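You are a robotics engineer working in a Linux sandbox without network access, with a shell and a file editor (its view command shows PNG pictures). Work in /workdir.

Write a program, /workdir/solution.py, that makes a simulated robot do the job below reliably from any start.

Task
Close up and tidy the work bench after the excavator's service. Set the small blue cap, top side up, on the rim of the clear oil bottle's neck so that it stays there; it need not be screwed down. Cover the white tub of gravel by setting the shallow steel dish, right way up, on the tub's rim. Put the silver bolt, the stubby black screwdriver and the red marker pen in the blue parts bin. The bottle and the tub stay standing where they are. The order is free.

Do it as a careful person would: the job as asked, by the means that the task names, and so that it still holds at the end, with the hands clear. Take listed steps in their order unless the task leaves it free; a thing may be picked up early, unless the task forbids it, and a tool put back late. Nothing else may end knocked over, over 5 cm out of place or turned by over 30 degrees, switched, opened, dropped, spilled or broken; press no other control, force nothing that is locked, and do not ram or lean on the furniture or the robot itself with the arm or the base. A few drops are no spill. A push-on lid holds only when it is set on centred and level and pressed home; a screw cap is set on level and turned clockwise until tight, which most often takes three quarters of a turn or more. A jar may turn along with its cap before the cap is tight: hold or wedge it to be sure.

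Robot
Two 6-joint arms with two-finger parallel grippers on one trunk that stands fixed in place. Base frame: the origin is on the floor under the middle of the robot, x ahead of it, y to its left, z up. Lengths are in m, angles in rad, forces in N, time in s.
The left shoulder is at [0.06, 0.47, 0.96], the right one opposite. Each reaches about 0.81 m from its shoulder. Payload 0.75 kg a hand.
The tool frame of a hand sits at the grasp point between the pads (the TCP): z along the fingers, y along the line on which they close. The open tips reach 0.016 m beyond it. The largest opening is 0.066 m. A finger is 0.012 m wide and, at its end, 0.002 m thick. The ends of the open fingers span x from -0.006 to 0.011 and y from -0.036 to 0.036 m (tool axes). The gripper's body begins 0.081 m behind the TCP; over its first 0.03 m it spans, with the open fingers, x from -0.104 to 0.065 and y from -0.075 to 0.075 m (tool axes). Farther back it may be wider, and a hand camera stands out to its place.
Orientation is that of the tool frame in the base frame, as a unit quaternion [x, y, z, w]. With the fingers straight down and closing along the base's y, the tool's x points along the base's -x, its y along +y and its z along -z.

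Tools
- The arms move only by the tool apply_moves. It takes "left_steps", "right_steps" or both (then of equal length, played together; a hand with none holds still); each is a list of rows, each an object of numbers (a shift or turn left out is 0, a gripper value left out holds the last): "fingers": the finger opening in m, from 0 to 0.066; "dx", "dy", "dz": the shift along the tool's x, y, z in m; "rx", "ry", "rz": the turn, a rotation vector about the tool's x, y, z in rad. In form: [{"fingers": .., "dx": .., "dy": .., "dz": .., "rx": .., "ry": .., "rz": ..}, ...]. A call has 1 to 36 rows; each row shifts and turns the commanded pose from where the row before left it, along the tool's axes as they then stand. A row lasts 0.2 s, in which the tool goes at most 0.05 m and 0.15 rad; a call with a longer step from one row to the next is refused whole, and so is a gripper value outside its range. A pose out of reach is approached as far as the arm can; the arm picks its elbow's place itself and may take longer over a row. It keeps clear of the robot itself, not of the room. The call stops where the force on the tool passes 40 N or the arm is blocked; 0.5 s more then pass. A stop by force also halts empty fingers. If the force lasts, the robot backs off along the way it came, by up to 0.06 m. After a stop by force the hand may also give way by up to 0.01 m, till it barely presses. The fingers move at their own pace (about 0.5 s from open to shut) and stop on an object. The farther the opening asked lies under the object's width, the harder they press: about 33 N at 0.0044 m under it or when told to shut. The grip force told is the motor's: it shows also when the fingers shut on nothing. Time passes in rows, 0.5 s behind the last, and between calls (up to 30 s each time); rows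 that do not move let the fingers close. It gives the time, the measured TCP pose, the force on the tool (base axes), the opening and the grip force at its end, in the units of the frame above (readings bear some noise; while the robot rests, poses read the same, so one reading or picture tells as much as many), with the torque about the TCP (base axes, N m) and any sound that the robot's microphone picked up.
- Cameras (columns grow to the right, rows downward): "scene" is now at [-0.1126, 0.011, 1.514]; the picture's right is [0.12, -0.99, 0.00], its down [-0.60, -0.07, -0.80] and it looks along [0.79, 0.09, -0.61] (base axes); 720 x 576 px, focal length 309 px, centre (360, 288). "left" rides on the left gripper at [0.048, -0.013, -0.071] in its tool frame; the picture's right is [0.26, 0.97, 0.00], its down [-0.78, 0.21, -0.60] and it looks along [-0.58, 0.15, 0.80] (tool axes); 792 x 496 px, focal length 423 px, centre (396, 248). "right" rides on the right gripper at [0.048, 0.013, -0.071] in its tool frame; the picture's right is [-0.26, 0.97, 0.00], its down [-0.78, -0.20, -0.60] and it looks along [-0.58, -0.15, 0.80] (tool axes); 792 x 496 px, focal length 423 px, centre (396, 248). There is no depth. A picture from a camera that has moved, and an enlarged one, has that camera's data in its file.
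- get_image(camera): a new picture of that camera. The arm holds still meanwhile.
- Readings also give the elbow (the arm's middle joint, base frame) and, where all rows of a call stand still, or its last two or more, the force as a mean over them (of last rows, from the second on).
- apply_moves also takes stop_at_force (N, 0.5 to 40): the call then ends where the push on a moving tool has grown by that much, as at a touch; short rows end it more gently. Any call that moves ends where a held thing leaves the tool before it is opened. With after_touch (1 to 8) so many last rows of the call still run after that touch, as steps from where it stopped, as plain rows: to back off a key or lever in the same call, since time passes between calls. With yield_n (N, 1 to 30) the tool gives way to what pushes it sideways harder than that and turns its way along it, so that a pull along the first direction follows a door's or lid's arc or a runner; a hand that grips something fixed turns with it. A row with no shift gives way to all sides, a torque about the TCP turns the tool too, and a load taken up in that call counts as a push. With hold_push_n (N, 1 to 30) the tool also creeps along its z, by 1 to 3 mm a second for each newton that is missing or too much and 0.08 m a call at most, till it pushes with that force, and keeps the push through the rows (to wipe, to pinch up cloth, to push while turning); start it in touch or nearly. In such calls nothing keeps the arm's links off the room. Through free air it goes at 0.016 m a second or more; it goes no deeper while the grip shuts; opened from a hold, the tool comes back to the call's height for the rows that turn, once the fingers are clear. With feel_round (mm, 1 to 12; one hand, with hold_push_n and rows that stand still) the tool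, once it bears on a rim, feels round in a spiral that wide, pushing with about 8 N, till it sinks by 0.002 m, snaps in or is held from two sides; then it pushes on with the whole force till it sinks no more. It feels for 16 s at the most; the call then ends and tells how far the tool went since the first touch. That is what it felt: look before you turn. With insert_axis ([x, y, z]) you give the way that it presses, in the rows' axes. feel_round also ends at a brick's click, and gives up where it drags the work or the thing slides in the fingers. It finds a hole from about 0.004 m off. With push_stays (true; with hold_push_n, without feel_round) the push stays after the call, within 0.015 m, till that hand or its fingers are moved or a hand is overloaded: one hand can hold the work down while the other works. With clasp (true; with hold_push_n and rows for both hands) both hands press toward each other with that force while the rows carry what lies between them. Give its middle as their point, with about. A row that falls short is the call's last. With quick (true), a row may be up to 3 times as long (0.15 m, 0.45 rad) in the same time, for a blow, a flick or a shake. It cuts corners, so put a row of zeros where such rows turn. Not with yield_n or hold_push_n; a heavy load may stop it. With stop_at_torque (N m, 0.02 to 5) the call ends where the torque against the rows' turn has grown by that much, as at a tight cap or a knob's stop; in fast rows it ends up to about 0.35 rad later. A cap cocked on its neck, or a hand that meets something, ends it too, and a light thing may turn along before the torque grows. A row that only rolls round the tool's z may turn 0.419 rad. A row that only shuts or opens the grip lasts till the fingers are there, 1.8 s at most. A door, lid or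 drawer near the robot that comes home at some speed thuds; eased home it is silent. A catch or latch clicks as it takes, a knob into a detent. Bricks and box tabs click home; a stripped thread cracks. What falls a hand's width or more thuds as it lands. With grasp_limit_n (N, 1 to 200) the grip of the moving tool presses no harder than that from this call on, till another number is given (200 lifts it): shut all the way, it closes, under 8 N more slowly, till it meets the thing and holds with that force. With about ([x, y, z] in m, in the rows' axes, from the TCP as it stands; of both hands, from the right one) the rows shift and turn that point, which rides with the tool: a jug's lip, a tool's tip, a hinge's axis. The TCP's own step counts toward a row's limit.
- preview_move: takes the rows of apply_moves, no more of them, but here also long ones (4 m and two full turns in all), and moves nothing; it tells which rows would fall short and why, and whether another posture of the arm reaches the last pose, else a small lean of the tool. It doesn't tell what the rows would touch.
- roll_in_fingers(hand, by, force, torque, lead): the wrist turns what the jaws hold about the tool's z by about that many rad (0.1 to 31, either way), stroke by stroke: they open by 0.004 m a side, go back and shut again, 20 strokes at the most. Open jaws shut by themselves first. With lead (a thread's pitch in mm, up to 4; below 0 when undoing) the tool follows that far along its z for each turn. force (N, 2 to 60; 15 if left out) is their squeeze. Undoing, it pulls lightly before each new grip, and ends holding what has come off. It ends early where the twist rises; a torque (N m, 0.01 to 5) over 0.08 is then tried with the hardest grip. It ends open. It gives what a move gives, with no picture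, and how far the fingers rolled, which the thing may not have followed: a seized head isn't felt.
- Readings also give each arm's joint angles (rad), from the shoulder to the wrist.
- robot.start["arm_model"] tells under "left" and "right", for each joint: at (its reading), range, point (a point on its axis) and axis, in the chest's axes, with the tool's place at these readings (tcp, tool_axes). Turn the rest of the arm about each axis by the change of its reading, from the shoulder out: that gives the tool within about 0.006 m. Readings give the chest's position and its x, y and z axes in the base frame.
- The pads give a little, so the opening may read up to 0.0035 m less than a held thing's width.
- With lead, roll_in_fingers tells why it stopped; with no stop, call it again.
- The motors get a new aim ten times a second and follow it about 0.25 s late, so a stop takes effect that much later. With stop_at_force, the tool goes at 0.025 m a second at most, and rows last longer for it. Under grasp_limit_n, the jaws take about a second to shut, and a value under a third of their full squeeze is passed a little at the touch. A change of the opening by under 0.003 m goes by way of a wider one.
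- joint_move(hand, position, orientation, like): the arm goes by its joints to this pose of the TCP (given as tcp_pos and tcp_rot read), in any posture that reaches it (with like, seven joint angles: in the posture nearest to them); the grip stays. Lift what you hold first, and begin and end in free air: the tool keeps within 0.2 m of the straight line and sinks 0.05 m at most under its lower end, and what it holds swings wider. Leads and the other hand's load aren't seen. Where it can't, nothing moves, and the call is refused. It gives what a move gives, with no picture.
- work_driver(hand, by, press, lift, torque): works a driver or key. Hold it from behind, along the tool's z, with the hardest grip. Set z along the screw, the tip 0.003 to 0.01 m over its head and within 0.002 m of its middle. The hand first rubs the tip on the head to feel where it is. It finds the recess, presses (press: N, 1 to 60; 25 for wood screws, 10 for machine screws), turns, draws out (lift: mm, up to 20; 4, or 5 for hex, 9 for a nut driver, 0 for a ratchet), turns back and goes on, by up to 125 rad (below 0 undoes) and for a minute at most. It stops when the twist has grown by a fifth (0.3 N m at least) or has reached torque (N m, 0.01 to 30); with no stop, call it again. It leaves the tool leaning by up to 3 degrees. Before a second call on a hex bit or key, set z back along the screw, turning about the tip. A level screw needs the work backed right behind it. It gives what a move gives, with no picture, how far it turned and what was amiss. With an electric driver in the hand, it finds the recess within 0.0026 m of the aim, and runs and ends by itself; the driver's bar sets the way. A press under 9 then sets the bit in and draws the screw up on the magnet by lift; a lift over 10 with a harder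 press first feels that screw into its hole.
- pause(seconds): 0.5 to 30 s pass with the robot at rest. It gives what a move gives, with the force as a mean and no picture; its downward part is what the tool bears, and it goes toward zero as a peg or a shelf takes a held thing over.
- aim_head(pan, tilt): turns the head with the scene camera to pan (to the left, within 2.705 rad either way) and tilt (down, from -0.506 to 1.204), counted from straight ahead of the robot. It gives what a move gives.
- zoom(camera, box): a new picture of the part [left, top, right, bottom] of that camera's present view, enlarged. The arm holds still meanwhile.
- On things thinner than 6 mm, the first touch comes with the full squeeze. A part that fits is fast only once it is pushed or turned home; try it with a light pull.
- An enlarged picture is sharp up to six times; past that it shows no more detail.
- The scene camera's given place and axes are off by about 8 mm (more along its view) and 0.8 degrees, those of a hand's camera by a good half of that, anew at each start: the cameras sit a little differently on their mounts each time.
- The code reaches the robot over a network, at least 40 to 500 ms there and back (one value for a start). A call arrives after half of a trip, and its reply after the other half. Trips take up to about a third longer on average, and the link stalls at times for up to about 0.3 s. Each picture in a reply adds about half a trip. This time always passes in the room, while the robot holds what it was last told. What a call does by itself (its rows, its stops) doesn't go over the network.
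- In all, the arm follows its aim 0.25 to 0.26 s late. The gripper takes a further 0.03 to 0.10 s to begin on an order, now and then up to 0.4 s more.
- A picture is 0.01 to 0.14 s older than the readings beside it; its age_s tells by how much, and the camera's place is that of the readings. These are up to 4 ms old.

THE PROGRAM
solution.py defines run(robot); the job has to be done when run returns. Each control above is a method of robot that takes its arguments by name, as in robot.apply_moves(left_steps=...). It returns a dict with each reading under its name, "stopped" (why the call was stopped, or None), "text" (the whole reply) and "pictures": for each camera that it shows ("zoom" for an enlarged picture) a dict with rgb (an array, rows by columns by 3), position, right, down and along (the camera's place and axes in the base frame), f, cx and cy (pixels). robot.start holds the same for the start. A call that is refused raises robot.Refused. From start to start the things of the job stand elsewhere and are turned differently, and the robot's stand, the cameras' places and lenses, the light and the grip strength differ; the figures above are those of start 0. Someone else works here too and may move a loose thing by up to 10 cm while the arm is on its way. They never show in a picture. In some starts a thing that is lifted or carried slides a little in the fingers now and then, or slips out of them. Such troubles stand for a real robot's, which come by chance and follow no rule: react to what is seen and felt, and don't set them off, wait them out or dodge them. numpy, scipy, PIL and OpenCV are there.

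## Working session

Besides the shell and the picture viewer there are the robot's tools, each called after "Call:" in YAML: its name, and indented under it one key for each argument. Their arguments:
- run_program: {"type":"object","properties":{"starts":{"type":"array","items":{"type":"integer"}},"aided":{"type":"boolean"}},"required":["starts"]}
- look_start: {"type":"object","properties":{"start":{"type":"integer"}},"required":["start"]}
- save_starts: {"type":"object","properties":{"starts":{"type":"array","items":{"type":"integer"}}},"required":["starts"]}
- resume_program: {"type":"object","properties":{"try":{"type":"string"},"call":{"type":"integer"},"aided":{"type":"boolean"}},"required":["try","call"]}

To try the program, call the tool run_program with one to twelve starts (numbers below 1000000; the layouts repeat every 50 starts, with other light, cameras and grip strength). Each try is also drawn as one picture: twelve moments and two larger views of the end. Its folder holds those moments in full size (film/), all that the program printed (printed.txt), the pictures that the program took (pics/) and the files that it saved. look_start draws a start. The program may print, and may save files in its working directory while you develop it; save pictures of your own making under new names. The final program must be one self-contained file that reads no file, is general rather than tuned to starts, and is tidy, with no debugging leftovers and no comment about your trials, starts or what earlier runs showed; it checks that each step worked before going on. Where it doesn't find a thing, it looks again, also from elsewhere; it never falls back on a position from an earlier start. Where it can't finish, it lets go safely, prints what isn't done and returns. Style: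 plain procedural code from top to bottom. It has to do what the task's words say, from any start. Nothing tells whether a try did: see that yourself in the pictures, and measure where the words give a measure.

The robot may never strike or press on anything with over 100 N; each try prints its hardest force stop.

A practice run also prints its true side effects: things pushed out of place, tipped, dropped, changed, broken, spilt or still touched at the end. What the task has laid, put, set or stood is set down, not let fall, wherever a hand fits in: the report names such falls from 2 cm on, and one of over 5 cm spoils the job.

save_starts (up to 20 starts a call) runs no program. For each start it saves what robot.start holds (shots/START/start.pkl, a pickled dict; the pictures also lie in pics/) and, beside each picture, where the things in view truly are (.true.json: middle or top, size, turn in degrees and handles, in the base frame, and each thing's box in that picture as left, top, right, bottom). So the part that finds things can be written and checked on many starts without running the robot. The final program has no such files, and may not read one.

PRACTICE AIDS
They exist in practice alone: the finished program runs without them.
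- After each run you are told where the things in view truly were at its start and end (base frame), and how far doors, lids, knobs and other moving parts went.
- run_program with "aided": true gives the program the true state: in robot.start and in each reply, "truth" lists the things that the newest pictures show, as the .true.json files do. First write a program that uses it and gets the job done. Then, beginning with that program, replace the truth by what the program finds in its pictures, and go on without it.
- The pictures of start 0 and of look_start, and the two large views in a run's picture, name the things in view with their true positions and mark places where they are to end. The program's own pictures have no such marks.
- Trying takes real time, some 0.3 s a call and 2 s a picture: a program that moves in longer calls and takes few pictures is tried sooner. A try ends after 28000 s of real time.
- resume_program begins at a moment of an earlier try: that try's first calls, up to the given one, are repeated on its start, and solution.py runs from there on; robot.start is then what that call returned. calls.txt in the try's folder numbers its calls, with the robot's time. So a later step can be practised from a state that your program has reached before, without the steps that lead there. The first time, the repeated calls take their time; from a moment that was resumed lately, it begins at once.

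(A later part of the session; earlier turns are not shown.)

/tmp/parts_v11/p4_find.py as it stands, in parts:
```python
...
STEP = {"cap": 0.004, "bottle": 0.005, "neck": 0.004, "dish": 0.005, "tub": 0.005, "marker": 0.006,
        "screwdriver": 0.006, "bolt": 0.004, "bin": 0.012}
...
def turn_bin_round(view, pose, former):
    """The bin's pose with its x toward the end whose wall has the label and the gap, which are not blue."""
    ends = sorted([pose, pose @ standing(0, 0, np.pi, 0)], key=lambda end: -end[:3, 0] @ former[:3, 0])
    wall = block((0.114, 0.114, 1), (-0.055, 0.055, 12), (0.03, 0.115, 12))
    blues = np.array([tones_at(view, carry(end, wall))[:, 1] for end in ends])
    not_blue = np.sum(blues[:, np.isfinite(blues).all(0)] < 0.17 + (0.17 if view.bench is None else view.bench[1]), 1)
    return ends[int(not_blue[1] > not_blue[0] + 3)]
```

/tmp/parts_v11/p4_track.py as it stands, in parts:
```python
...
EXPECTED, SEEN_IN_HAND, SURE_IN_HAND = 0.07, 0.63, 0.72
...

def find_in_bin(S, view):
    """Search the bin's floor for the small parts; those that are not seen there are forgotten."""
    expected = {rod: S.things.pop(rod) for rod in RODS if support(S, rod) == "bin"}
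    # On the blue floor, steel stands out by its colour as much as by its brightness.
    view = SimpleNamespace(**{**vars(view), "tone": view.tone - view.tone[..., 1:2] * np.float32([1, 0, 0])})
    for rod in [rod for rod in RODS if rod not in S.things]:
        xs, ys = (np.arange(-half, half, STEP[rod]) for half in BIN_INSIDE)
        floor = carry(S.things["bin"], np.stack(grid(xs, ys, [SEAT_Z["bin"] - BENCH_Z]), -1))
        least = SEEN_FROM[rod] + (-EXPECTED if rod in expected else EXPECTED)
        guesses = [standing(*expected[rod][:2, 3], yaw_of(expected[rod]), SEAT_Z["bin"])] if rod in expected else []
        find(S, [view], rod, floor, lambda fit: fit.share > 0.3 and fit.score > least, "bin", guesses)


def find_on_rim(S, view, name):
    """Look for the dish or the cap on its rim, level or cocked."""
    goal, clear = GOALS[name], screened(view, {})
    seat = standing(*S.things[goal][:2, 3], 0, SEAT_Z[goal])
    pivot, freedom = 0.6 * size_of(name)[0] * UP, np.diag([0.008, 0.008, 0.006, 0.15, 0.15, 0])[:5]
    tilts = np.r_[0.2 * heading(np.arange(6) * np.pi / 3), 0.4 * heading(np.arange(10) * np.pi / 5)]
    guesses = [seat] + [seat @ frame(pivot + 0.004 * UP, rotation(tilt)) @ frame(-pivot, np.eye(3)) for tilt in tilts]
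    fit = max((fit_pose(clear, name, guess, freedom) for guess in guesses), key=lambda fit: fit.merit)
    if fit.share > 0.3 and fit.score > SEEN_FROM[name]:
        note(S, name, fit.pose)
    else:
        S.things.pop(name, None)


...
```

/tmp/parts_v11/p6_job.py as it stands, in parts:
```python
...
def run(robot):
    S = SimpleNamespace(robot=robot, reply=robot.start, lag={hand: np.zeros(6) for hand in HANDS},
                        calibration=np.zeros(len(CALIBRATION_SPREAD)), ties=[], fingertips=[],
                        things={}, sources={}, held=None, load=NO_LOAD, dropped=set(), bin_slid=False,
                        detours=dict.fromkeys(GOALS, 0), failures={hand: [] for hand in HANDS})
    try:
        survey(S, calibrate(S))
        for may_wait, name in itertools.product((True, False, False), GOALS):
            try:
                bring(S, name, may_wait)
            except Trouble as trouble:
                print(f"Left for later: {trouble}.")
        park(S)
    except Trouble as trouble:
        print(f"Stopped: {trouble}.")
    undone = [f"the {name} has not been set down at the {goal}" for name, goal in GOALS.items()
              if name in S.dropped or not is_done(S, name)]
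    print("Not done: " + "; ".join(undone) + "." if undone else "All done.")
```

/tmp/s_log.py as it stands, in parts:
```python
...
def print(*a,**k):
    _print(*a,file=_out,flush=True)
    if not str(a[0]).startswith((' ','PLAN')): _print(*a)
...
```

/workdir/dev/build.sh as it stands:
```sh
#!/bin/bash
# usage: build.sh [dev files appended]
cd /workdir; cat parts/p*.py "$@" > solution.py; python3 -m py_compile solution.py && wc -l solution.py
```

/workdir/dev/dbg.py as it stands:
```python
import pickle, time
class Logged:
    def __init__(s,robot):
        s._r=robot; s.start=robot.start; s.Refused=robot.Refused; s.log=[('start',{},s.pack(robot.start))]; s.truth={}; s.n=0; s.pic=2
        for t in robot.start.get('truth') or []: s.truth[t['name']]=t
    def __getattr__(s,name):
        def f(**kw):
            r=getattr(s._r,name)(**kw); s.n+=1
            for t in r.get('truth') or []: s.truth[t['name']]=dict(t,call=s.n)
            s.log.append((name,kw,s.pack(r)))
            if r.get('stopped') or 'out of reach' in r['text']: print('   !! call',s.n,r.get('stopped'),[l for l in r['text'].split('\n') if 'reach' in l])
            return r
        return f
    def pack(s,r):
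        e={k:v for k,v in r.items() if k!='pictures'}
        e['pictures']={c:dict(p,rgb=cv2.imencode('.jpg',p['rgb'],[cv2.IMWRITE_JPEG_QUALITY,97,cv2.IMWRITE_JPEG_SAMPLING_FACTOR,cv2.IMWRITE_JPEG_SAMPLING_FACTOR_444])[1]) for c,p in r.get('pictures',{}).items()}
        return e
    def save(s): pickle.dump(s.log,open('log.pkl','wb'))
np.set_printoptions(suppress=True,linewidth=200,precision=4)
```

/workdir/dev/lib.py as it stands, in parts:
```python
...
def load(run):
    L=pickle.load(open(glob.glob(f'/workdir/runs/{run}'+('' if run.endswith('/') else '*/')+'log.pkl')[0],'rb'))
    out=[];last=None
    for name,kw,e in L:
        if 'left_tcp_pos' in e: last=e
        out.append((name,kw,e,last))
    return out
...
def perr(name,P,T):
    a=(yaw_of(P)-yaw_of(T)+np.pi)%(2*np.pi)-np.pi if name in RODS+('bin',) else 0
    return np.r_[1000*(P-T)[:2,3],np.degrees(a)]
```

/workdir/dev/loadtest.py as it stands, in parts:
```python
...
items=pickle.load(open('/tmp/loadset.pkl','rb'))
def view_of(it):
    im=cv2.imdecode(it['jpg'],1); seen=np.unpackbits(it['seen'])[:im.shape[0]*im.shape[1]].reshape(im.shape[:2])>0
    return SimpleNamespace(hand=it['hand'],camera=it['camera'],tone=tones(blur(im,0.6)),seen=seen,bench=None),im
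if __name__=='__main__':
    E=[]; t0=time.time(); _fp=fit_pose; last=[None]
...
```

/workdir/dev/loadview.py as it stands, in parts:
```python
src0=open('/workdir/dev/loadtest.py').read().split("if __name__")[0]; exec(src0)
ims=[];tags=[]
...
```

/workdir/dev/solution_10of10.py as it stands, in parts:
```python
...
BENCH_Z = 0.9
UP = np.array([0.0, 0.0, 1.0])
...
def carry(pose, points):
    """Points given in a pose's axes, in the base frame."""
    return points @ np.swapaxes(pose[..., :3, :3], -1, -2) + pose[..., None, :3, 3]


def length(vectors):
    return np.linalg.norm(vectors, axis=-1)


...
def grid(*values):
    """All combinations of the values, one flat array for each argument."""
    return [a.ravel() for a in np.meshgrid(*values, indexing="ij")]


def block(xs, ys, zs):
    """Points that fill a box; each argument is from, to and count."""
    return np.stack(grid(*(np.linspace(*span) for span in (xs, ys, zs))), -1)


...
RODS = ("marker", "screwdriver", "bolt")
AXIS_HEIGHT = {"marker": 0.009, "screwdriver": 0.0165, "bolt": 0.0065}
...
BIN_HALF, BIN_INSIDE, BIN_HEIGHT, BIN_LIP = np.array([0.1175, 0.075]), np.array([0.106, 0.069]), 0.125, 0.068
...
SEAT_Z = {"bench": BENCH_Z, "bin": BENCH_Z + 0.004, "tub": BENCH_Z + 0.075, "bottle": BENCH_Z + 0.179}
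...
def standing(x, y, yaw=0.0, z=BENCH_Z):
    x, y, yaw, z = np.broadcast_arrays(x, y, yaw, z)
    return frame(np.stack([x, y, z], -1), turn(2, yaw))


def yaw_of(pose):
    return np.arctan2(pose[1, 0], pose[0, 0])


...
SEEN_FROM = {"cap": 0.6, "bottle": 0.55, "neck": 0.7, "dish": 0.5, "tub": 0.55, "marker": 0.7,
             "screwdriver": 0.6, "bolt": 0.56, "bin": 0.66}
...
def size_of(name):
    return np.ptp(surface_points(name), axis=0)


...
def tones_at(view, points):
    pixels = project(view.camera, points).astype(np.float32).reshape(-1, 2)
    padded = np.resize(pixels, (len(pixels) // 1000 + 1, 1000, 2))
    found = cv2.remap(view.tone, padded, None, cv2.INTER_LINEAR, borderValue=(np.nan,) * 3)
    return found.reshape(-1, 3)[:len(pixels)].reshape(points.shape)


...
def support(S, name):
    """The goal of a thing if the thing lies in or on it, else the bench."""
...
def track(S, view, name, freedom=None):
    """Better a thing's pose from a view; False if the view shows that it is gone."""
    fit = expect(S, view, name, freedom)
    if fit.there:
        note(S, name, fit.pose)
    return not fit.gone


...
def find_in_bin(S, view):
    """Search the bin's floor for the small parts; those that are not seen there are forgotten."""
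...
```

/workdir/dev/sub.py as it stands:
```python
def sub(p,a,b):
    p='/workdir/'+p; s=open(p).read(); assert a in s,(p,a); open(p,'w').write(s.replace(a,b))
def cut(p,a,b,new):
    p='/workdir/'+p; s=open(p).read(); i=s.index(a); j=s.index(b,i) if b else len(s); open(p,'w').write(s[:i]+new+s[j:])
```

View /workdir/view/m.png

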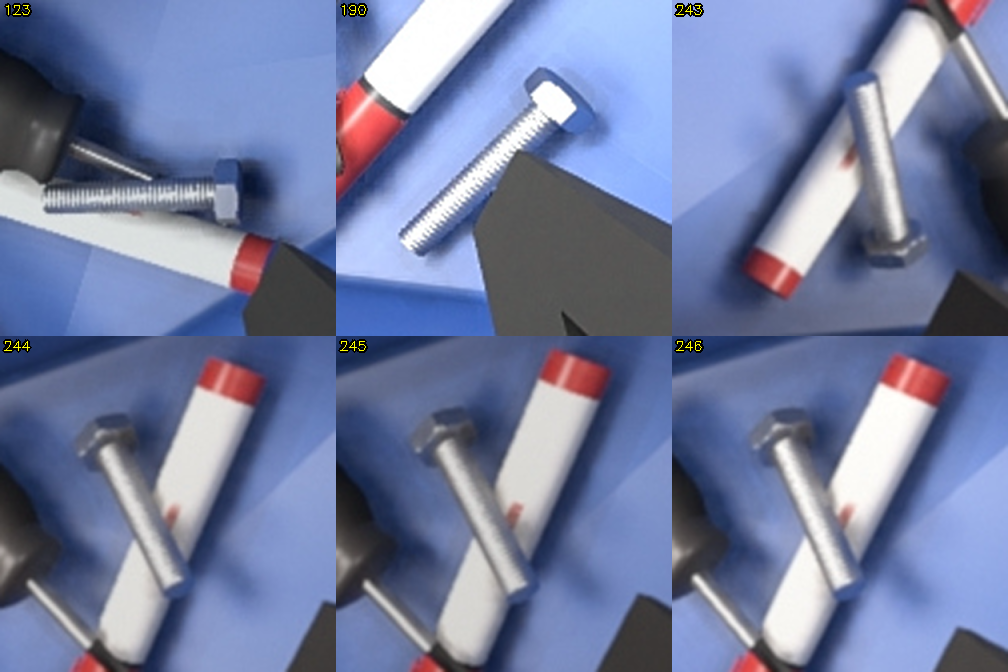

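```bash
cd /workdir && cat > dev/bintest2.py <<'E'
exec(open('/workdir/dev/loadtest.py').read().split("if __name")[0].replace('loadset','binset'))
part=int(sys.argv[1]); _f=find; rows=[]
for i,it in enumerate(items):
    TS=SimpleNamespace(things=it['truth']); inside=[r for r in RODS if support(TS,r)=='bin']
    if len(inside)<2 or i%2!=part: continue
    view,im=view_of(it); S=SimpleNamespace(things={k:v for k,v in it['things'].items() if k not in RODS or k in inside}); track(S,view,'bin'); ref=(S.things['bin']-it['truth']['bin'])[:2,3]
    if 'bolt' in inside and 'bolt' not in S.things: S.things['bolt']=it['truth']['bolt']
    def find(S,views,name,places,good,*a):
        def g(fit):
            ok=name in inside and length((fit.pose-it['truth'][name])[:2,3]-ref)<0.016
            axis=block((-0.4,0.4,9),(0,0,1),(0,0,1))*size_of(name)+AXIS_HEIGHT[name]*UP
            t=tones_at(views[0],carry(fit.pose,axis))[:,1]
            rows.append((i,name,name in inside,ok,fit.score,fit.share,np.median(np.nan_to_num(t)),fit.merit))
            return ok and fit.share>0.3
        return _f(S,views,name,places,g,*a)
    find_in_bin(S,view)
pickle.dump(rows,open(f'/tmp/rows{part}.pkl','wb'))
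E
python3 dev/bintest2.py 0 & python3 dev/bintest2.py 1; wait; python3 - <<'E'
import pickle,numpy as np
np.set_printoptions(suppress=True,linewidth=200,precision=2)
R=pickle.load(open('/tmp/rows0.pkl','rb'))+pickle.load(open('/tmp/rows1.pkl','rb'))
for n in ('marker','screwdriver','bolt'):
    a=np.array([(r[0],)+r[2:] for r in R if r[1]==n],float)
    best=[a[(a[:,0]==i)&(a[:,2]==1)] for i in np.unique(a[a[:,1]==1,0])]
    print(n,'missing',sum(len(b)==0 for b in best)); best=np.array([b[b[:,-1].argmax()] for b in best if len(b)])
    print(' true blue top',np.sort(best[:,5])[-8:],' lowest',best[np.argsort(best[:,3])[:6]][:,[0,3,4,5]].tolist().__repr__()[:0],best[np.argsort(best[:,3])[:6]][:,[0,3,4,5]])
    f=a[(a[:,2]==0)&(a[:,4]>0.3)&((a[:,1]==0)|(n!='bolt'))]
    if n=='bolt':
        for lim in (0.2,0.3,0.4,0.5,9): print(' absent, blue<',lim,np.sort(f[f[:,5]<lim][:,3])[::-1][:8])
E
```

```text
marker missing 0
 true blue top [0.02 0.02 0.03 0.03 0.03 0.04 0.04 0.05]  lowest  [[217.     0.54   1.     0.  ]
 [114.     0.63   1.     0.01]
 [160.     0.64   1.    -0.03]
 [  2.     0.65   0.98  -0.  ]
 [132.     0.65   1.     0.01]
 [ 21.     0.67   0.93  -0.  ]]
screwdriver missing 0
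 true blue top [0.06 0.06 0.06 0.06 0.07 0.08 0.1  0.14]  lowest  [[160.     0.56   1.     0.1 ]
 [ 21.     0.69   0.93   0.14]
 [123.     0.73   0.75   0.04]
 [105.     0.73   0.76  -0.  ]
 [178.     0.76   0.93   0.02]
 [ 30.     0.76   0.99  -0.03]]
bolt missing 1
 true blue top [0.09 0.1  0.1  0.1  0.11 0.11 0.11 0.25]  lowest  [[123.    -0.     0.     0.04]
 [243.     0.36   0.68   0.25]
 [246.     0.53   0.6    0.02]
 [244.     0.56   0.6    0.06]
 [245.     0.57   0.61   0.05]
 [ 69.     0.6    1.     0.01]]
 absent, blue< 0.2 []
 absent, blue< 0.3 [0.6  0.54 0.54 0.53 0.53 0.52 0.52 0.52]
 absent, blue< 0.4 [0.6  0.6  0.6  0.59 0.59 0.57 0.56 0.56]
 absent, blue< 0.5 [0.63 0.62 0.62 0.6  0.6  0.6  0.59 0.59]
 absent, blue< 9 [0.65 0.63 0.62 0.62 0.61 0.6  0.6  0.6 ]
```

```bash
cd /workdir && python3 - <<'E'
exec(open('/workdir/dev/sub.py').read())
sub('parts/p4_track.py','''        least = SEEN_FROM[rod] + (-EXPECTED if rod in expected else EXPECTED)
        guesses = [standing(*expected[rod][:2, 3], yaw_of(expected[rod]), SEAT_Z["bin"])] if rod in expected else []
        find(S, [view], rod, floor, lambda fit: fit.share > 0.3 and fit.score > least, "bin", guesses)
''','''        guesses = [standing(*expected[rod][:2, 3], yaw_of(expected[rod]), SEAT_Z["bin"])] if rod in expected else []
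        find(S, [view], rod, floor, lambda fit: shows_in_bin(view, rod, fit), "bin", guesses)
''')
sub('parts/p4_track.py','''def find_in_bin(S, view):
''','''def shows_in_bin(view, rod, fit):
    """Whether a fit is a part, which may lie across another, and not one of the bin's own blue edges."""
    axis = block((-0.4, 0.4, 9), (0, 0, 1), (0, 0, 1)) * size_of(rod) + AXIS_HEIGHT[rod] * UP
    blue = np.median(np.nan_to_num(tones_at(view, carry(fit.pose, axis))[:, 1], nan=1))
    return fit.share > 0.3 and fit.score > SEEN_FROM[rod] - 0.1 and blue < 0.18


def find_in_bin(S, view):
''')
E
cat > dev/bintest3.py <<'E'
exec(open('/workdir/dev/loadtest.py').read().split("if __name")[0].replace('loadset','binset'))
part=int(sys.argv[1]); n=0
for i,it in enumerate(items):
    TS=SimpleNamespace(things=it['truth']); inside=[r for r in RODS if support(TS,r)=='bin']
    if i%2!=part: continue
    view,im=view_of(it); S=SimpleNamespace(things={k:v for k,v in it['things'].items() if k not in RODS or k in inside}); track(S,view,'bin'); ref=(S.things['bin']-it['truth']['bin'])[:2,3]
    find_in_bin(S,view); n+=1
    for r in RODS:
        if r in inside and r not in S.things: print(i,it['run'],it['k'],r,'MISSED')
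        elif r not in inside and r in S.things: print(i,it['run'],it['k'],r,'FALSE')
        elif r in inside and length((S.things[r]-it['truth'][r])[:2,3]-ref)>0.02: print(i,it['run'],it['k'],r,'WRONG',perr(r,S.things[r],it['truth'][r]).round())
print(n)
E
python3 dev/bintest3.py 0 > /tmp/b1.txt & python3 dev/bintest3.py 1 > /tmp/b2.txt; wait; cat /tmp/b1.txt /tmp/b2.txt
```

```text
70 029_start138/ 83 bolt FALSE
190 034_start178/ 181 bolt MISSED
224 037_start90/ 121 marker WRONG [  22.   10. -180.]
244 037_start96/ 187 bolt MISSED
246 037_start96/ 357 bolt MISSED
128
123 031_start188/ 177 bolt MISSED
215 037_start147/ 81 bolt FALSE
217 037_start147/ 188 marker MISSED
243 037_start96/ 176 bolt MISSED
245 037_start96/ 324 bolt MISSED
128
```

```bash
cd /workdir && python3 - <<'E'
exec(open('/workdir/dev/sub.py').read())
s=open('parts/p4_track.py').read()
a=s.index('def shows_in_bin'); b=s.index('def find_on_rim')
s=s[:a]+'''def not_blue(view, points):
    return tones_at(view, points)[..., 1] < 0.18


def find_in_bin(S, view):
    """Search the bin's floor for the small parts; those that are not seen there count as missing."""
    S.laid.update({rod: S.things.pop(rod) for rod in RODS if support(S, rod) == "bin"})
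    # On the blue floor, steel stands out by its colour as much as by its brightness.
    view = SimpleNamespace(**{**vars(view), "tone": view.tone - view.tone[..., 1:2] * np.float32([1, 0, 0])})
    for rod in [rod for rod in RODS if rod not in S.things]:
        xs, ys = (np.arange(-half, half, STEP[rod]) for half in BIN_INSIDE)
        floor = carry(S.things["bin"], np.stack(grid(xs, ys, [SEAT_Z["bin"] - BENCH_Z]), -1))
        axis = block((-0.4, 0.4, 9), (0, 0, 1), (0, 0, 1)) * size_of(rod) + AXIS_HEIGHT[rod] * UP
        least = SEEN_FROM[rod] + (-0.1 if rod in S.laid else EXPECTED)
        guesses = [standing(*S.laid[rod][:2, 3], yaw_of(S.laid[rod]), SEAT_Z["bin"])] if rod in S.laid else []

        def good(fit):
            return fit.share > 0.3 and fit.score > least and not_blue(view, carry(fit.pose, axis)).mean() > 0.5

        find(S, [view], rod, floor[not_blue(view, floor + AXIS_HEIGHT[rod] * UP)], good, "bin", guesses)


'''+s[b:]
open('parts/p4_track.py','w').write(s)
sub('parts/p6_job.py','things={}, sources={}, held=None','things={}, sources={}, laid={}, held=None')
sub('parts/p4_find.py','''    not_blue = np.sum(blues[:, np.isfinite(blues).all(0)] < 0.17 + (0.17 if view.bench is None else view.bench[1]), 1)
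    return ends[int(not_blue[1] > not_blue[0] + 3)]''','''    paler = np.sum(blues[:, np.isfinite(blues).all(0)] < 0.17 + (0.17 if view.bench is None else view.bench[1]), 1)
    return ends[int(paler[1] > paler[0] + 3)]''')
sub('dev/bintest3.py','S=SimpleNamespace(things','S=SimpleNamespace(laid={},things')
E
python3 dev/bintest3.py 0 > /tmp/b1.txt & python3 dev/bintest3.py 1 > /tmp/b2.txt; wait; cat /tmp/b1.txt /tmp/b2.txt
```

```text
140 031_start302/ 282 bolt FALSE
218 037_start147/ 349 marker MISSED
224 037_start90/ 121 marker WRONG [  22.   10. -180.]
244 037_start96/ 187 bolt MISSED
246 037_start96/ 357 bolt MISSED
128
123 031_start188/ 177 bolt MISSED
215 037_start147/ 81 bolt FALSE
217 037_start147/ 188 marker MISSED
219 037_start147/ 385 marker MISSED
245 037_start96/ 324 bolt MISSED
128
```

```bash
cd /workdir && dev/build.sh dev/dbg.py dev/trace.py
```

```text
1919 solution.py
```

Call:
run_program:
  starts: [140,141,142,143,144,145,146,149,189,196,197,198]
  aided: true

```text
start 140: the program ran to its end; ended at 428 s after 298 calls; force stops 0; side effects: none; picture: runs/038_start140/film.png
truly, at the start (base frame, m): lid middle [0.44, -0.4, 0.908], turned -90.0 degrees; bottle of hydraulic oil middle [0.325, -0.217, 0.994], turned -87.0 degrees; steel parts dish middle [0.549, 0.058, 0.921], turned -1.0 degrees; tub of model gravel middle [0.486, -0.11, 0.943], turned -6.0 degrees; marker pen middle [0.38, 0.438, 0.909], turned 6.0 degrees; parts bin middle [0.525, 0.27, 0.962], turned -178.0 degrees; stubby screwdriver middle [0.405, -0.007, 0.916], turned 175.0 degrees; bolt middle [0.321, -0.027, 0.909], turned -118.0 degrees; kitchen scale tare button middle [0.534, 0.455, 0.919], slid to -0.0 (shut 0.0, open 0.002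); kitchen scale middle [0.62, 0.51, 0.909], turned -90.0 degrees; left bench drawer middle [0.418, 0.315, 0.789], slid to 0.0 (shut 0.0, open 0.34); right bench drawer middle [0.418, -0.27, 0.789], slid to 0.0 (shut 0.0, open 0.34)
truly, at the end (base frame, m): lid middle [0.329, -0.218, 1.086], turned -56.0 degrees; bottle of hydraulic oil middle [0.329, -0.218, 0.994], turned -87.0 degrees; steel parts dish middle [0.484, -0.109, 0.996], turned -44.0 degrees; tub of model gravel middle [0.486, -0.11, 0.943], turned -6.0 degrees; parts bin middle [0.525, 0.27, 0.962], turned -178.0 degrees; kitchen scale middle [0.62, 0.51, 0.909], turned -90.0 degrees
truly, parts that move: kitchen scale tare button slides from 0 (shut) to 2 (open) mm: -0 at the start, -0 to -0 on the way, -0 at the end; left bench drawer slides from 0 (shut) to 340 (open) mm: 0 at the start, 0 to 0 on the way, 0 at the end; right bench drawer slides from 0 (shut) to 340 (open) mm: 0 at the start, 0 to 0 on the way, 0 at the end; charger start key slides from 0 (shut) to 2 (open) mm: -0 at the start, -0 to -0 on the way, -0 at the end; oil flow dial turns from -120 (shut) to 120 (open) degrees: 0 at the start, 0 to 0 on the way, 0 at the end; transmitter power switch slides from -12 (shut) to 0 (open) mm: -0 at the start, -0 to -0 on the way, -0 at the end; right stick turns from 0 (shut) to 25 (open) degrees: 0 at the start, 0 to 0 on the way, 0 at the end; left stick turns from 0 (shut) to 25 (open) degrees: 0 at the start, 0 to 0 on the way, 0 at the end
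All done.

start 141: the program ran to its end; ended at 465 s after 335 calls; force stops 0; side effects: none; picture: runs/038_start141/film.png
truly, at the start (base frame, m): lid middle [0.54, -0.35, 0.908], turned -90.0 degrees; bottle of hydraulic oil middle [0.567, -0.253, 0.994], turned 1.0 degrees; steel parts dish middle [0.63, 0.098, 0.921], turned 1.0 degrees; tub of model gravel middle [0.612, -0.103, 0.943], turned 170.0 degrees; marker pen middle [0.525, 0.603, 0.909], turned 67.0 degrees; parts bin middle [0.625, 0.289, 0.962], turned 90.0 degrees; stubby screwdriver middle [0.479, 0.145, 0.916], turned 109.0 degrees; bolt middle [0.378, 0.158, 0.909], turned -137.0 degrees; kitchen scale tare button middle [0.634, 0.505, 0.919], slid to -0.0 (shut 0.0, open 0.002); left bench drawer middle [0.518, 0.365, 0.789], slid to 0.0 (shut 0.0, open 0.34)
truly, at the end (base frame, m): lid middle [0.566, -0.252, 1.086], turned -79.0 degrees; bottle of hydraulic oil middle [0.566, -0.252, 0.994], turned 1.0 degrees; steel parts dish middle [0.612, -0.105, 0.996], turned -7.0 degrees; tub of model gravel middle [0.612, -0.103, 0.943], turned 170.0 degrees; parts bin middle [0.625, 0.289, 0.962], turned 90.0 degrees; stubby screwdriver middle [0.642, 0.291, 0.926], turned -109.0 degrees; bolt middle [0.695, 0.262, 0.913], turned -65.0 degrees
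truly, parts that move: kitchen scale tare button slides from 0 (shut) to 2 (open) mm: -0 at the start, -0 to -0 on the way, -0 at the end; left bench drawer slides from 0 (shut) to 340 (open) mm: 0 at the start, 0 to 0 on the way, 0 at the end; charger start key slides from 0 (shut) to 2 (open) mm: -0 at the start, -0 to -0 on the way, -0 at the end; oil flow dial turns from -120 (shut) to 120 (open) degrees: 0 at the start, 0 to 0 on the way, 0 at the end; right bench drawer slides from 0 (shut) to 340 (open) mm: 0 at the start, 0 to 0 on the way, 0 at the end; transmitter power switch slides from -12 (shut) to 0 (open) mm: -0 at the start, -0 to -0 on the way, -0 at the end; right stick turns from 0 (shut) to 25 (open) degrees: 0 at the start, 0 to 0 on the way, 0 at the end; right stick sideways turns from 0 (shut) to 25 (open) degrees: -0 at the start, -0 to -0 on the way, -0 at the end
All done.

start 142: the program ran to its end; ended at 538 s after 381 calls; force stops 0; side effects: none; picture: runs/038_start142/film.png
truly, at the start (base frame, m): lid middle [0.44, -0.5, 0.908], turned -90.0 degrees; bottle of hydraulic oil middle [0.476, -0.344, 0.994], turned -166.0 degrees; steel parts dish middle [0.502, -0.035, 0.921], turned -94.0 degrees; tub of model gravel middle [0.331, -0.261, 0.943], turned -47.0 degrees; marker pen middle [0.287, 0.399, 0.909], turned -121.0 degrees; parts bin middle [0.351, 0.171, 0.962], turned -86.0 degrees; stubby screwdriver middle [0.307, -0.054, 0.916], turned 146.0 degrees; bolt middle [0.335, -0.138, 0.909], turned 155.0 degrees; kitchen scale tare button middle [0.534, 0.355, 0.919], slid to -0.0 (shut 0.0, open 0.002); kitchen scale middle [0.62, 0.41, 0.909], turned -90.0 degrees
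truly, at the end (base frame, m): lid middle [0.476, -0.344, 1.086], turned -66.0 degrees; bottle of hydraulic oil middle [0.476, -0.344, 0.994], turned -166.0 degrees; steel parts dish middle [0.332, -0.265, 0.996], turned -109.0 degrees; tub of model gravel middle [0.331, -0.261, 0.943], turned -47.0 degrees; marker pen middle [0.348, 0.17, 0.913], turned -57.0 degrees; parts bin middle [0.351, 0.171, 0.962], turned -86.0 degrees; stubby screwdriver middle [0.316, 0.168, 0.913], turned 114.0 degrees; bolt middle [0.406, 0.142, 0.913], turned 124.0 degrees; right bench drawer middle [0.418, -0.37, 0.789], slid to 0.0 (shut 0.0, open 0.34); kitchen scale middle [0.62, 0.41, 0.909], turned -90.0 degrees
truly, parts that move: kitchen scale tare button slides from 0 (shut) to 2 (open) mm: -0 at the start, -0 to -0 on the way, -0 at the end; right bench drawer slides from 0 (shut) to 340 (open) mm: 0 at the start, 0 to 0 on the way, 0 at the end; left bench drawer slides from 0 (shut) to 340 (open) mm: 0 at the start, 0 to 0 on the way, 0 at the end; charger start key slides from 0 (shut) to 2 (open) mm: -0 at the start, -0 to -0 on the way, -0 at the end; oil flow dial turns from -120 (shut) to 120 (open) degrees: 0 at the start, 0 to 0 on the way, 0 at the end; transmitter power switch slides from -12 (shut) to 0 (open) mm: -0 at the start, -0 to -0 on the way, -0 at the end; left stick turns from 0 (shut) to 25 (open) degrees: 0 at the start, 0 to 0 on the way, 0 at the end; right stick sideways turns from 0 (shut) to 25 (open) degrees: -0 at the start, -0 to -0 on the way, -0 at the end
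Starting over: the marker has slipped out of the fingers.
Starting over: the screwdriver has slipped out of the fingers.
All done.

start 143: the program ran to its end; ended at 1092 s after 611 calls; force stops 2, the hardest at 40 N; side effects: none; picture: runs/038_start143/film.png
truly, at the start (base frame, m): lid middle [0.54, -0.4, 0.908], turned -90.0 degrees; bottle of hydraulic oil middle [0.484, -0.23, 0.994], turned -81.0 degrees; steel parts dish middle [0.626, 0.068, 0.921], turned -17.0 degrees; tub of model gravel middle [0.54, -0.1, 0.943], turned -90.0 degrees; marker pen middle [0.538, 0.43, 0.909], turned -82.0 degrees; parts bin middle [0.56, 0.26, 0.962], turned -90.0 degrees; stubby screwdriver middle [0.374, 0.104, 0.916], turned 98.0 degrees; bolt middle [0.427, -0.119, 0.909], turned -53.0 degrees; kitchen scale tare button middle [0.634, 0.455, 0.919], slid to -0.0 (shut 0.0, open 0.002)
truly, at the end (base frame, m): lid middle [0.487, -0.231, 1.086], turned -69.0 degrees; bottle of hydraulic oil middle [0.487, -0.231, 0.994], turned -80.0 degrees; steel parts dish middle [0.539, -0.094, 0.996], turned -70.0 degrees; tub of model gravel middle [0.54, -0.1, 0.943], turned -90.0 degrees; marker pen middle [0.616, 0.474, 0.908], turned -88.0 degrees; parts bin middle [0.56, 0.26, 0.962], turned -90.0 degrees; stubby screwdriver middle [0.541, 0.258, 0.92], turned 110.0 degrees; bolt middle [0.624, 0.229, 0.913], turned -56.0 degrees
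truly, parts that move: kitchen scale tare button slides from 0 (shut) to 2 (open) mm: -0 at the start, -0 to -0 on the way, -0 at the end; left bench drawer slides from 0 (shut) to 340 (open) mm: 0 at the start, 0 to 0 on the way, 0 at the end; charger start key slides from 0 (shut) to 2 (open) mm: -0 at the start, -0 to -0 on the way, -0 at the end; right bench drawer slides from 0 (shut) to 340 (open) mm: 0 at the start, 0 to 0 on the way, 0 at the end; oil flow dial turns from -120 (shut) to 120 (open) degrees: 0 at the start, 0 to 0 on the way, 0 at the end; transmitter power switch slides from -12 (shut) to 0 (open) mm: -0 at the start, -0 to -0 on the way, -0 at the end; right stick sideways turns from 0 (shut) to 25 (open) degrees: -0 at the start, -0 to -0 on the way, -0 at the end; right stick turns from 0 (shut) to 25 (open) degrees: 0 at the start, 0 to 0 on the way, 0 at the end
Starting over: the marker is not where it was.
Starting over: the fingers do not get down round the marker.
Starting over: the fingers do not get down round the marker.
Starting over: the fingers do not get down round the marker.
Starting over: the marker is not between the fingers.
Starting over: the fingers do not get down round the marker.
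Starting over: the fingers do not get down round the marker.
Starting over: the fingers do not get down round the marker.
Starting over: the marker is not between the fingers.
Starting over: the fingers do not get down round the marker.
Starting over: the fingers do not get down round the marker.
Starting over: the fingers do not get down round the marker.
Not done: the marker has not been set down at the bin.

start 144: the program ran to its end; ended at 514 s after 363 calls; force stops 0; side effects: none; picture: runs/038_start144/film.png
truly, at the start (base frame, m): lid middle [0.54, -0.3, 0.908], turned -90.0 degrees; bottle of hydraulic oil middle [0.407, -0.187, 0.994], turned -23.0 degrees; steel parts dish middle [0.62, 0.16, 0.921], turned -90.0 degrees; tub of model gravel middle [0.459, 0.027, 0.943], turned -101.0 degrees; marker pen middle [0.518, 0.539, 0.909], turned -27.0 degrees; parts bin middle [0.548, 0.404, 0.962], turned -88.0 degrees; stubby screwdriver middle [0.504, 0.22, 0.916], turned 91.0 degrees; bolt middle [0.417, 0.141, 0.909], turned -17.0 degrees
truly, at the end (base frame, m): lid middle [0.411, -0.187, 1.086], turned -63.0 degrees; bottle of hydraulic oil middle [0.411, -0.187, 0.994], turned -23.0 degrees; steel parts dish middle [0.46, 0.029, 0.996], turned -98.0 degrees; tub of model gravel middle [0.459, 0.027, 0.943], turned -101.0 degrees; marker pen middle [0.574, 0.398, 0.913], turned -45.0 degrees; parts bin middle [0.548, 0.404, 0.962], turned -88.0 degrees; stubby screwdriver middle [0.509, 0.402, 0.92], turned 103.0 degrees
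truly, parts that move: left bench drawer slides from 0 (shut) to 340 (open) mm: 0 at the start, 0 to 0 on the way, 0 at the end; kitchen scale tare button slides from 0 (shut) to 2 (open) mm: -0 at the start, -0 to -0 on the way, -0 at the end; charger start key slides from 0 (shut) to 2 (open) mm: -0 at the start, -0 to -0 on the way, -0 at the end; oil flow dial turns from -120 (shut) to 120 (open) degrees: 0 at the start, 0 to 0 on the way, 0 at the end; transmitter power switch slides from -12 (shut) to 0 (open) mm: -0 at the start, -0 to -0 on the way, -0 at the end; right stick turns from 0 (shut) to 25 (open) degrees: 0 at the start, 0 to 0 on the way, 0 at the end; right stick sideways turns from 0 (shut) to 25 (open) degrees: -0 at the start, -0 to -0 on the way, -0 at the end; right bench drawer slides from 0 (shut) to 340 (open) mm: 0 at the start, 0 to 0 on the way, 0 at the end
Starting over: the bolt has slipped out of the fingers.
All done.

start 145: the program ran to its end; ended at 484 s after 282 calls; force stops 0; side effects: none; picture: runs/038_start145/film.png
truly, at the start (base frame, m): lid middle [0.44, -0.3, 0.908], turned -90.0 degrees; bottle of hydraulic oil middle [0.323, -0.221, 0.994], turned 137.0 degrees; steel parts dish middle [0.509, 0.161, 0.921], turned -100.0 degrees; tub of model gravel middle [0.362, -0.078, 0.943], turned -67.0 degrees; marker pen middle [0.304, 0.482, 0.909], turned 166.0 degrees; parts bin middle [0.522, 0.391, 0.962], turned 69.0 degrees; stubby screwdriver middle [0.296, 0.175, 0.916], turned 2.0 degrees; bolt middle [0.31, 0.081, 0.909], turned -91.0 degrees
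truly, at the end (base frame, m): lid middle [0.323, -0.221, 1.086], turned -112.0 degrees; bottle of hydraulic oil middle [0.323, -0.221, 0.994], turned 137.0 degrees; steel parts dish middle [0.362, -0.075, 0.996], turned -176.0 degrees; tub of model gravel middle [0.362, -0.078, 0.943], turned -67.0 degrees; marker pen middle [0.534, 0.39, 0.913], turned 94.0 degrees; parts bin middle [0.522, 0.391, 0.962], turned 69.0 degrees; left bench drawer middle [0.418, 0.415, 0.789], slid to 0.0 (shut 0.0, open 0.34)
truly, parts that move: left bench drawer slides from 0 (shut) to 340 (open) mm: 0 at the start, 0 to 0 on the way, 0 at the end; charger start key slides from 0 (shut) to 2 (open) mm: -0 at the start, -0 to -0 on the way, -0 at the end; oil flow dial turns from -120 (shut) to 120 (open) degrees: 0 at the start, 0 to 0 on the way, 0 at the end; transmitter power switch slides from -12 (shut) to 0 (open) mm: -0 at the start, -0 to -0 on the way, -0 at the end; right stick turns from 0 (shut) to 25 (open) degrees: 0 at the start, 0 to 0 on the way, 0 at the end; right stick sideways turns from 0 (shut) to 25 (open) degrees: -0 at the start, -0 to -0 on the way, -0 at the end; right track lever turns from 0 (shut) to 25 (open) degrees: 0 at the start, 0 to 0 on the way, 0 at the end; left track lever turns from 0 (shut) to 25 (open) degrees: 0 at the start, 0 to 0 on the way, 0 at the end
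All done.

start 146: the program ran to its end; ended at 430 s after 289 calls; force stops 0; side effects: none; picture: runs/038_start146/film.png
truly, at the start (base frame, m): lid middle [0.54, -0.3, 0.908], turned -90.0 degrees; bottle of hydraulic oil middle [0.482, -0.161, 0.994], turned -112.0 degrees; steel parts dish middle [0.653, 0.168, 0.921], turned 92.0 degrees; tub of model gravel middle [0.577, -0.017, 0.943], turned 124.0 degrees; marker pen middle [0.472, 0.478, 0.909], turned -1.0 degrees; parts bin middle [0.627, 0.35, 0.962], turned 81.0 degrees; stubby screwdriver middle [0.45, 0.277, 0.916], turned -88.0 degrees; bolt middle [0.435, 0.057, 0.909], turned 144.0 degrees; kitchen scale tare button middle [0.634, 0.555, 0.919], slid to -0.0 (shut 0.0, open 0.002); left bench drawer middle [0.518, 0.415, 0.789], slid to 0.0 (shut 0.0, open 0.34)
truly, at the end (base frame, m): lid middle [0.482, -0.161, 1.086], turned -74.0 degrees; bottle of hydraulic oil middle [0.482, -0.161, 0.994], turned -112.0 degrees; steel parts dish middle [0.576, -0.014, 0.996], turned 32.0 degrees; tub of model gravel middle [0.577, -0.017, 0.943], turned 124.0 degrees; marker pen middle [0.631, 0.353, 0.913], turned 45.0 degrees; parts bin middle [0.627, 0.35, 0.962], turned 81.0 degrees; stubby screwdriver middle [0.664, 0.347, 0.926], turned 117.0 degrees
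truly, parts that move: kitchen scale tare button slides from 0 (shut) to 2 (open) mm: -0 at the start, -0 to -0 on the way, -0 at the end; left bench drawer slides from 0 (shut) to 340 (open) mm: 0 at the start, 0 to 0 on the way, 0 at the end; charger start key slides from 0 (shut) to 2 (open) mm: -0 at the start, -0 to -0 on the way, -0 at the end; oil flow dial turns from -120 (shut) to 120 (open) degrees: 0 at the start, 0 to 0 on the way, 0 at the end; transmitter power switch slides from -12 (shut) to 0 (open) mm: -0 at the start, -0 to -0 on the way, -0 at the end; right stick turns from 0 (shut) to 25 (open) degrees: 0 at the start, 0 to 0 on the way, 0 at the end; right stick sideways turns from 0 (shut) to 25 (open) degrees: -0 at the start, -0 to -0 on the way, -0 at the end; right bench drawer slides from 0 (shut) to 340 (open) mm: 0 at the start, 0 to 0 on the way, 0 at the end
All done.

start 149: the program ran to its end; ended at 456 s after 308 calls; force stops 0; side effects: none; picture: runs/038_start149/film.png
truly, at the start (base frame, m): lid middle [0.49, -0.45, 0.908], turned -90.0 degrees; bottle of hydraulic oil middle [0.56, -0.312, 0.994], turned 121.0 degrees; steel parts dish middle [0.57, 0.01, 0.921], turned -90.0 degrees; tub of model gravel middle [0.551, -0.156, 0.943], turned -154.0 degrees; marker pen middle [0.378, 0.428, 0.909], turned -145.0 degrees; parts bin middle [0.51, 0.21, 0.962], turned -90.0 degrees; stubby screwdriver middle [0.393, 0.098, 0.916], turned -6.0 degrees; bolt middle [0.33, -0.093, 0.909], turned 109.0 degrees; kitchen scale tare button middle [0.584, 0.405, 0.919], slid to -0.0 (shut 0.0, open 0.002); right bench drawer middle [0.468, -0.32, 0.789], slid to 0.0 (shut 0.0, open 0.34); kitchen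 scale middle [0.67, 0.46, 0.909], turned -90.0 degrees
truly, at the end (base frame, m): lid middle [0.56, -0.312, 1.086], turned -74.0 degrees; bottle of hydraulic oil middle [0.56, -0.312, 0.994], turned 121.0 degrees; steel parts dish middle [0.549, -0.161, 0.996], turned -83.0 degrees; tub of model gravel middle [0.551, -0.156, 0.943], turned -155.0 degrees; marker pen middle [0.486, 0.212, 0.913], turned 125.0 degrees; parts bin middle [0.51, 0.21, 0.962], turned -90.0 degrees; stubby screwdriver middle [0.582, 0.188, 0.92], turned -51.0 degrees; bolt middle [0.465, 0.181, 0.913], turned 110.0 degrees
truly, parts that move: kitchen scale tare button slides from 0 (shut) to 2 (open) mm: -0 at the start, -0 to -0 on the way, -0 at the end; right bench drawer slides from 0 (shut) to 340 (open) mm: 0 at the start, 0 to 0 on the way, 0 at the end; left bench drawer slides from 0 (shut) to 340 (open) mm: 0 at the start, 0 to 0 on the way, 0 at the end; charger start key slides from 0 (shut) to 2 (open) mm: -0 at the start, -0 to -0 on the way, -0 at the end; oil flow dial turns from -120 (shut) to 120 (open) degrees: 0 at the start, 0 to 0 on the way, 0 at the end; transmitter power switch slides from -12 (shut) to 0 (open) mm: -0 at the start, -0 to -0 on the way, -0 at the end; right stick sideways turns from 0 (shut) to 25 (open) degrees: -0 at the start, -0 to -0 on the way, -0 at the end; right stick turns from 0 (shut) to 25 (open) degrees: 0 at the start, 0 to 0 on the way, 0 at the end
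Starting over: the bolt is not where it was.
All done.

start 189: the program ran to its end; ended at 506 s after 383 calls; force stops 0; side effects: none; picture: runs/038_start189/film.png
truly, at the start (base frame, m): lid middle [0.54, -0.4, 0.908], turned -90.0 degrees; bottle of hydraulic oil middle [0.441, -0.349, 0.994], turned -110.0 degrees; steel parts dish middle [0.62, 0.06, 0.921], turned -90.0 degrees; tub of model gravel middle [0.444, -0.093, 0.943], turned -161.0 degrees; marker pen middle [0.503, 0.444, 0.909], turned -47.0 degrees; parts bin middle [0.467, 0.277, 0.962], turned 81.0 degrees; stubby screwdriver middle [0.404, 0.104, 0.916], turned -172.0 degrees; bolt middle [0.505, 0.034, 0.909], turned 117.0 degrees; kitchen scale tare button middle [0.634, 0.455, 0.919], slid to -0.0 (shut 0.0, open 0.002)
truly, at the end (base frame, m): lid middle [0.445, -0.349, 1.086], turned -163.0 degrees; bottle of hydraulic oil middle [0.445, -0.349, 0.994], turned -110.0 degrees; steel parts dish middle [0.443, -0.088, 0.996], turned -142.0 degrees; tub of model gravel middle [0.444, -0.093, 0.943], turned -160.0 degrees; marker pen middle [0.463, 0.276, 0.913], turned 119.0 degrees; parts bin middle [0.467, 0.277, 0.962], turned 81.0 degrees; stubby screwdriver middle [0.508, 0.275, 0.925], turned -111.0 degrees
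truly, parts that move: kitchen scale tare button slides from 0 (shut) to 2 (open) mm: -0 at the start, -0 to -0 on the way, -0 at the end; left bench drawer slides from 0 (shut) to 340 (open) mm: 0 at the start, 0 to 0 on the way, 0 at the end; charger start key slides from 0 (shut) to 2 (open) mm: -0 at the start, -0 to -0 on the way, -0 at the end; right bench drawer slides from 0 (shut) to 340 (open) mm: 0 at the start, 0 to 0 on the way, 0 at the end; oil flow dial turns from -120 (shut) to 120 (open) degrees: 0 at the start, 0 to 0 on the way, 0 at the end; transmitter power switch slides from -12 (shut) to 0 (open) mm: -0 at the start, -0 to -0 on the way, -0 at the end; right stick turns from 0 (shut) to 25 (open) degrees: 0 at the start, 0 to 0 on the way, 0 at the end; right stick sideways turns from 0 (shut) to 25 (open) degrees: -0 at the start, -0 to -0 on the way, -0 at the end
Starting over: the bolt has slipped out of the fingers.
Trying again: the cap does not come to rest where it should.
All done.

start 196: the program ran to its end; ended at 486 s after 323 calls; force stops 0; side effects: none; picture: runs/038_start196/film.png
truly, at the start (base frame, m): lid middle [0.54, -0.3, 0.908], turned -90.0 degrees; bottle of hydraulic oil middle [0.482, -0.161, 0.994], turned -112.0 degrees; steel parts dish middle [0.653, 0.168, 0.921], turned 92.0 degrees; tub of model gravel middle [0.577, -0.017, 0.943], turned 124.0 degrees; marker pen middle [0.472, 0.478, 0.909], turned -1.0 degrees; parts bin middle [0.627, 0.35, 0.962], turned 81.0 degrees; stubby screwdriver middle [0.45, 0.277, 0.916], turned -88.0 degrees; bolt middle [0.435, 0.057, 0.909], turned 144.0 degrees; kitchen scale tare button middle [0.634, 0.555, 0.919], slid to -0.0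 (shut 0.0, open 0.002); left bench drawer middle [0.518, 0.415, 0.789], slid to 0.0 (shut 0.0, open 0.34)
truly, at the end (base frame, m): lid middle [0.482, -0.161, 1.086], turned -71.0 degrees; bottle of hydraulic oil middle [0.482, -0.161, 0.994], turned -111.0 degrees; steel parts dish middle [0.576, -0.016, 0.996], turned 42.0 degrees; tub of model gravel middle [0.577, -0.017, 0.943], turned 124.0 degrees; parts bin middle [0.627, 0.35, 0.962], turned 81.0 degrees; bolt middle [0.706, 0.363, 0.913], turned -122.0 degrees
truly, parts that move: kitchen scale tare button slides from 0 (shut) to 2 (open) mm: -0 at the start, -0 to -0 on the way, -0 at the end; left bench drawer slides from 0 (shut) to 340 (open) mm: 0 at the start, 0 to 0 on the way, 0 at the end; charger start key slides from 0 (shut) to 2 (open) mm: -0 at the start, -0 to -0 on the way, -0 at the end; oil flow dial turns from -120 (shut) to 120 (open) degrees: 0 at the start, 0 to 0 on the way, 0 at the end; transmitter power switch slides from -12 (shut) to 0 (open) mm: -0 at the start, -0 to -0 on the way, -0 at the end; right stick turns from 0 (shut) to 25 (open) degrees: 0 at the start, 0 to 0 on the way, 0 at the end; right stick sideways turns from 0 (shut) to 25 (open) degrees: -0 at the start, -0 to -0 on the way, -0 at the end; right bench drawer slides from 0 (shut) to 340 (open) mm: 0 at the start, 0 to 0 on the way, 0 at the end
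Starting over: the marker has slipped out of the fingers.
Starting over: the screwdriver is not where it was.
All done.

start 197: the program ran to its end; ended at 421 s after 329 calls; force stops 0; side effects: none; picture: runs/038_start197/film.png
truly, at the start (base frame, m): lid middle [0.54, -0.45, 0.908], turned -90.0 degrees; bottle of hydraulic oil middle [0.54, -0.343, 0.994], turned -178.0 degrees; steel parts dish middle [0.622, 0.017, 0.921], turned -179.0 degrees; tub of model gravel middle [0.508, -0.159, 0.943], turned -31.0 degrees; marker pen middle [0.495, 0.36, 0.909], turned 179.0 degrees; parts bin middle [0.585, 0.199, 0.962], turned 91.0 degrees; stubby screwdriver middle [0.459, 0.04, 0.916], turned -44.0 degrees; bolt middle [0.368, -0.031, 0.909], turned 87.0 degrees; kitchen scale tare button middle [0.634, 0.405, 0.919], slid to -0.0 (shut 0.0, open 0.002)
truly, at the end (base frame, m): lid middle [0.541, -0.343, 1.086], turned -105.0 degrees; bottle of hydraulic oil middle [0.541, -0.343, 0.994], turned -178.0 degrees; steel parts dish middle [0.509, -0.158, 0.996], turned 151.0 degrees; tub of model gravel middle [0.508, -0.159, 0.943], turned -31.0 degrees; marker pen middle [0.595, 0.2, 0.913], turned -119.0 degrees; parts bin middle [0.584, 0.199, 0.962], turned 91.0 degrees; stubby screwdriver middle [0.648, 0.195, 0.921], turned -79.0 degrees; bolt middle [0.623, 0.184, 0.913], turned 95.0 degrees
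truly, parts that move: kitchen scale tare button slides from 0 (shut) to 2 (open) mm: -0 at the start, -0 to -0 on the way, -0 at the end; left bench drawer slides from 0 (shut) to 340 (open) mm: 0 at the start, 0 to 0 on the way, 0 at the end; charger start key slides from 0 (shut) to 2 (open) mm: -0 at the start, -0 to -0 on the way, -0 at the end; right bench drawer slides from 0 (shut) to 340 (open) mm: 0 at the start, 0 to 0 on the way, 0 at the end; right stick sideways turns from 0 (shut) to 25 (open) degrees: -0 at the start, -0 to -0 on the way, -0 at the end; transmitter power switch slides from -12 (shut) to 0 (open) mm: -0 at the start, -0 to -0 on the way, -0 at the end; left stick sideways turns from 0 (shut) to 25 (open) degrees: -0 at the start, -0 to -0 on the way, -0 at the end; left track lever turns from 0 (shut) to 25 (open) degrees: 0 at the start, 0 to 0 on the way, 0 at the end
Starting over: the dish is not where it was.
All done.

start 198: the program ran to its end; ended at 519 s after 344 calls; force stops 0; side effects: none; picture: runs/038_start198/film.png
truly, at the start (base frame, m): lid middle [0.54, -0.5, 0.908], turned -90.0 degrees; bottle of hydraulic oil middle [0.476, -0.343, 0.994], turned -58.0 degrees; steel parts dish middle [0.62, -0.04, 0.921], turned -90.0 degrees; tub of model gravel middle [0.496, -0.21, 0.943], turned -75.0 degrees; marker pen middle [0.513, 0.396, 0.909], turned 164.0 degrees; parts bin middle [0.631, 0.173, 0.962], turned 88.0 degrees; stubby screwdriver middle [0.372, 0.054, 0.916], turned 76.0 degrees; bolt middle [0.505, -0.069, 0.909], turned -115.0 degrees; kitchen scale tare button middle [0.634, 0.355, 0.919], slid to -0.0 (shut 0.0, open 0.002); right bench drawer middle [0.518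, -0.37, 0.789], slid to 0.0 (shut 0.0, open 0.34)
truly, at the end (base frame, m): lid middle [0.477, -0.343, 1.086], turned -70.0 degrees; bottle of hydraulic oil middle [0.477, -0.343, 0.994], turned -58.0 degrees; steel parts dish middle [0.494, -0.212, 0.996], turned -102.0 degrees; tub of model gravel middle [0.496, -0.21, 0.943], turned -75.0 degrees; marker pen middle [0.699, 0.179, 0.913], turned -60.0 degrees; parts bin middle [0.63, 0.173, 0.962], turned 88.0 degrees; stubby screwdriver middle [0.657, 0.163, 0.92], turned 119.0 degrees; bolt middle [0.677, 0.18, 0.913], turned -55.0 degrees
truly, parts that move: kitchen scale tare button slides from 0 (shut) to 2 (open) mm: -0 at the start, -0 to -0 on the way, -0 at the end; right bench drawer slides from 0 (shut) to 340 (open) mm: 0 at the start, 0 to 0 on the way, 0 at the end; left bench drawer slides from 0 (shut) to 340 (open) mm: 0 at the start, 0 to 0 on the way, 0 at the end; charger start key slides from 0 (shut) to 2 (open) mm: -0 at the start, -0 to -0 on the way, -0 at the end; right stick sideways turns from 0 (shut) to 25 (open) degrees: -0 at the start, -0 to -0 on the way, -0 at the end; left stick sideways turns from 0 (shut) to 25 (open) degrees: -0 at the start, -0 to -0 on the way, -0 at the end; oil flow dial turns from -120 (shut) to 120 (open) degrees: 0 at the start, 0 to 0 on the way, 0 at the end; transmitter power switch slides from -12 (shut) to 0 (open) mm: -0 at the start, -0 to -0 on the way, -0 at the end
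Starting over: the screwdriver is not where it was.
All done.
```

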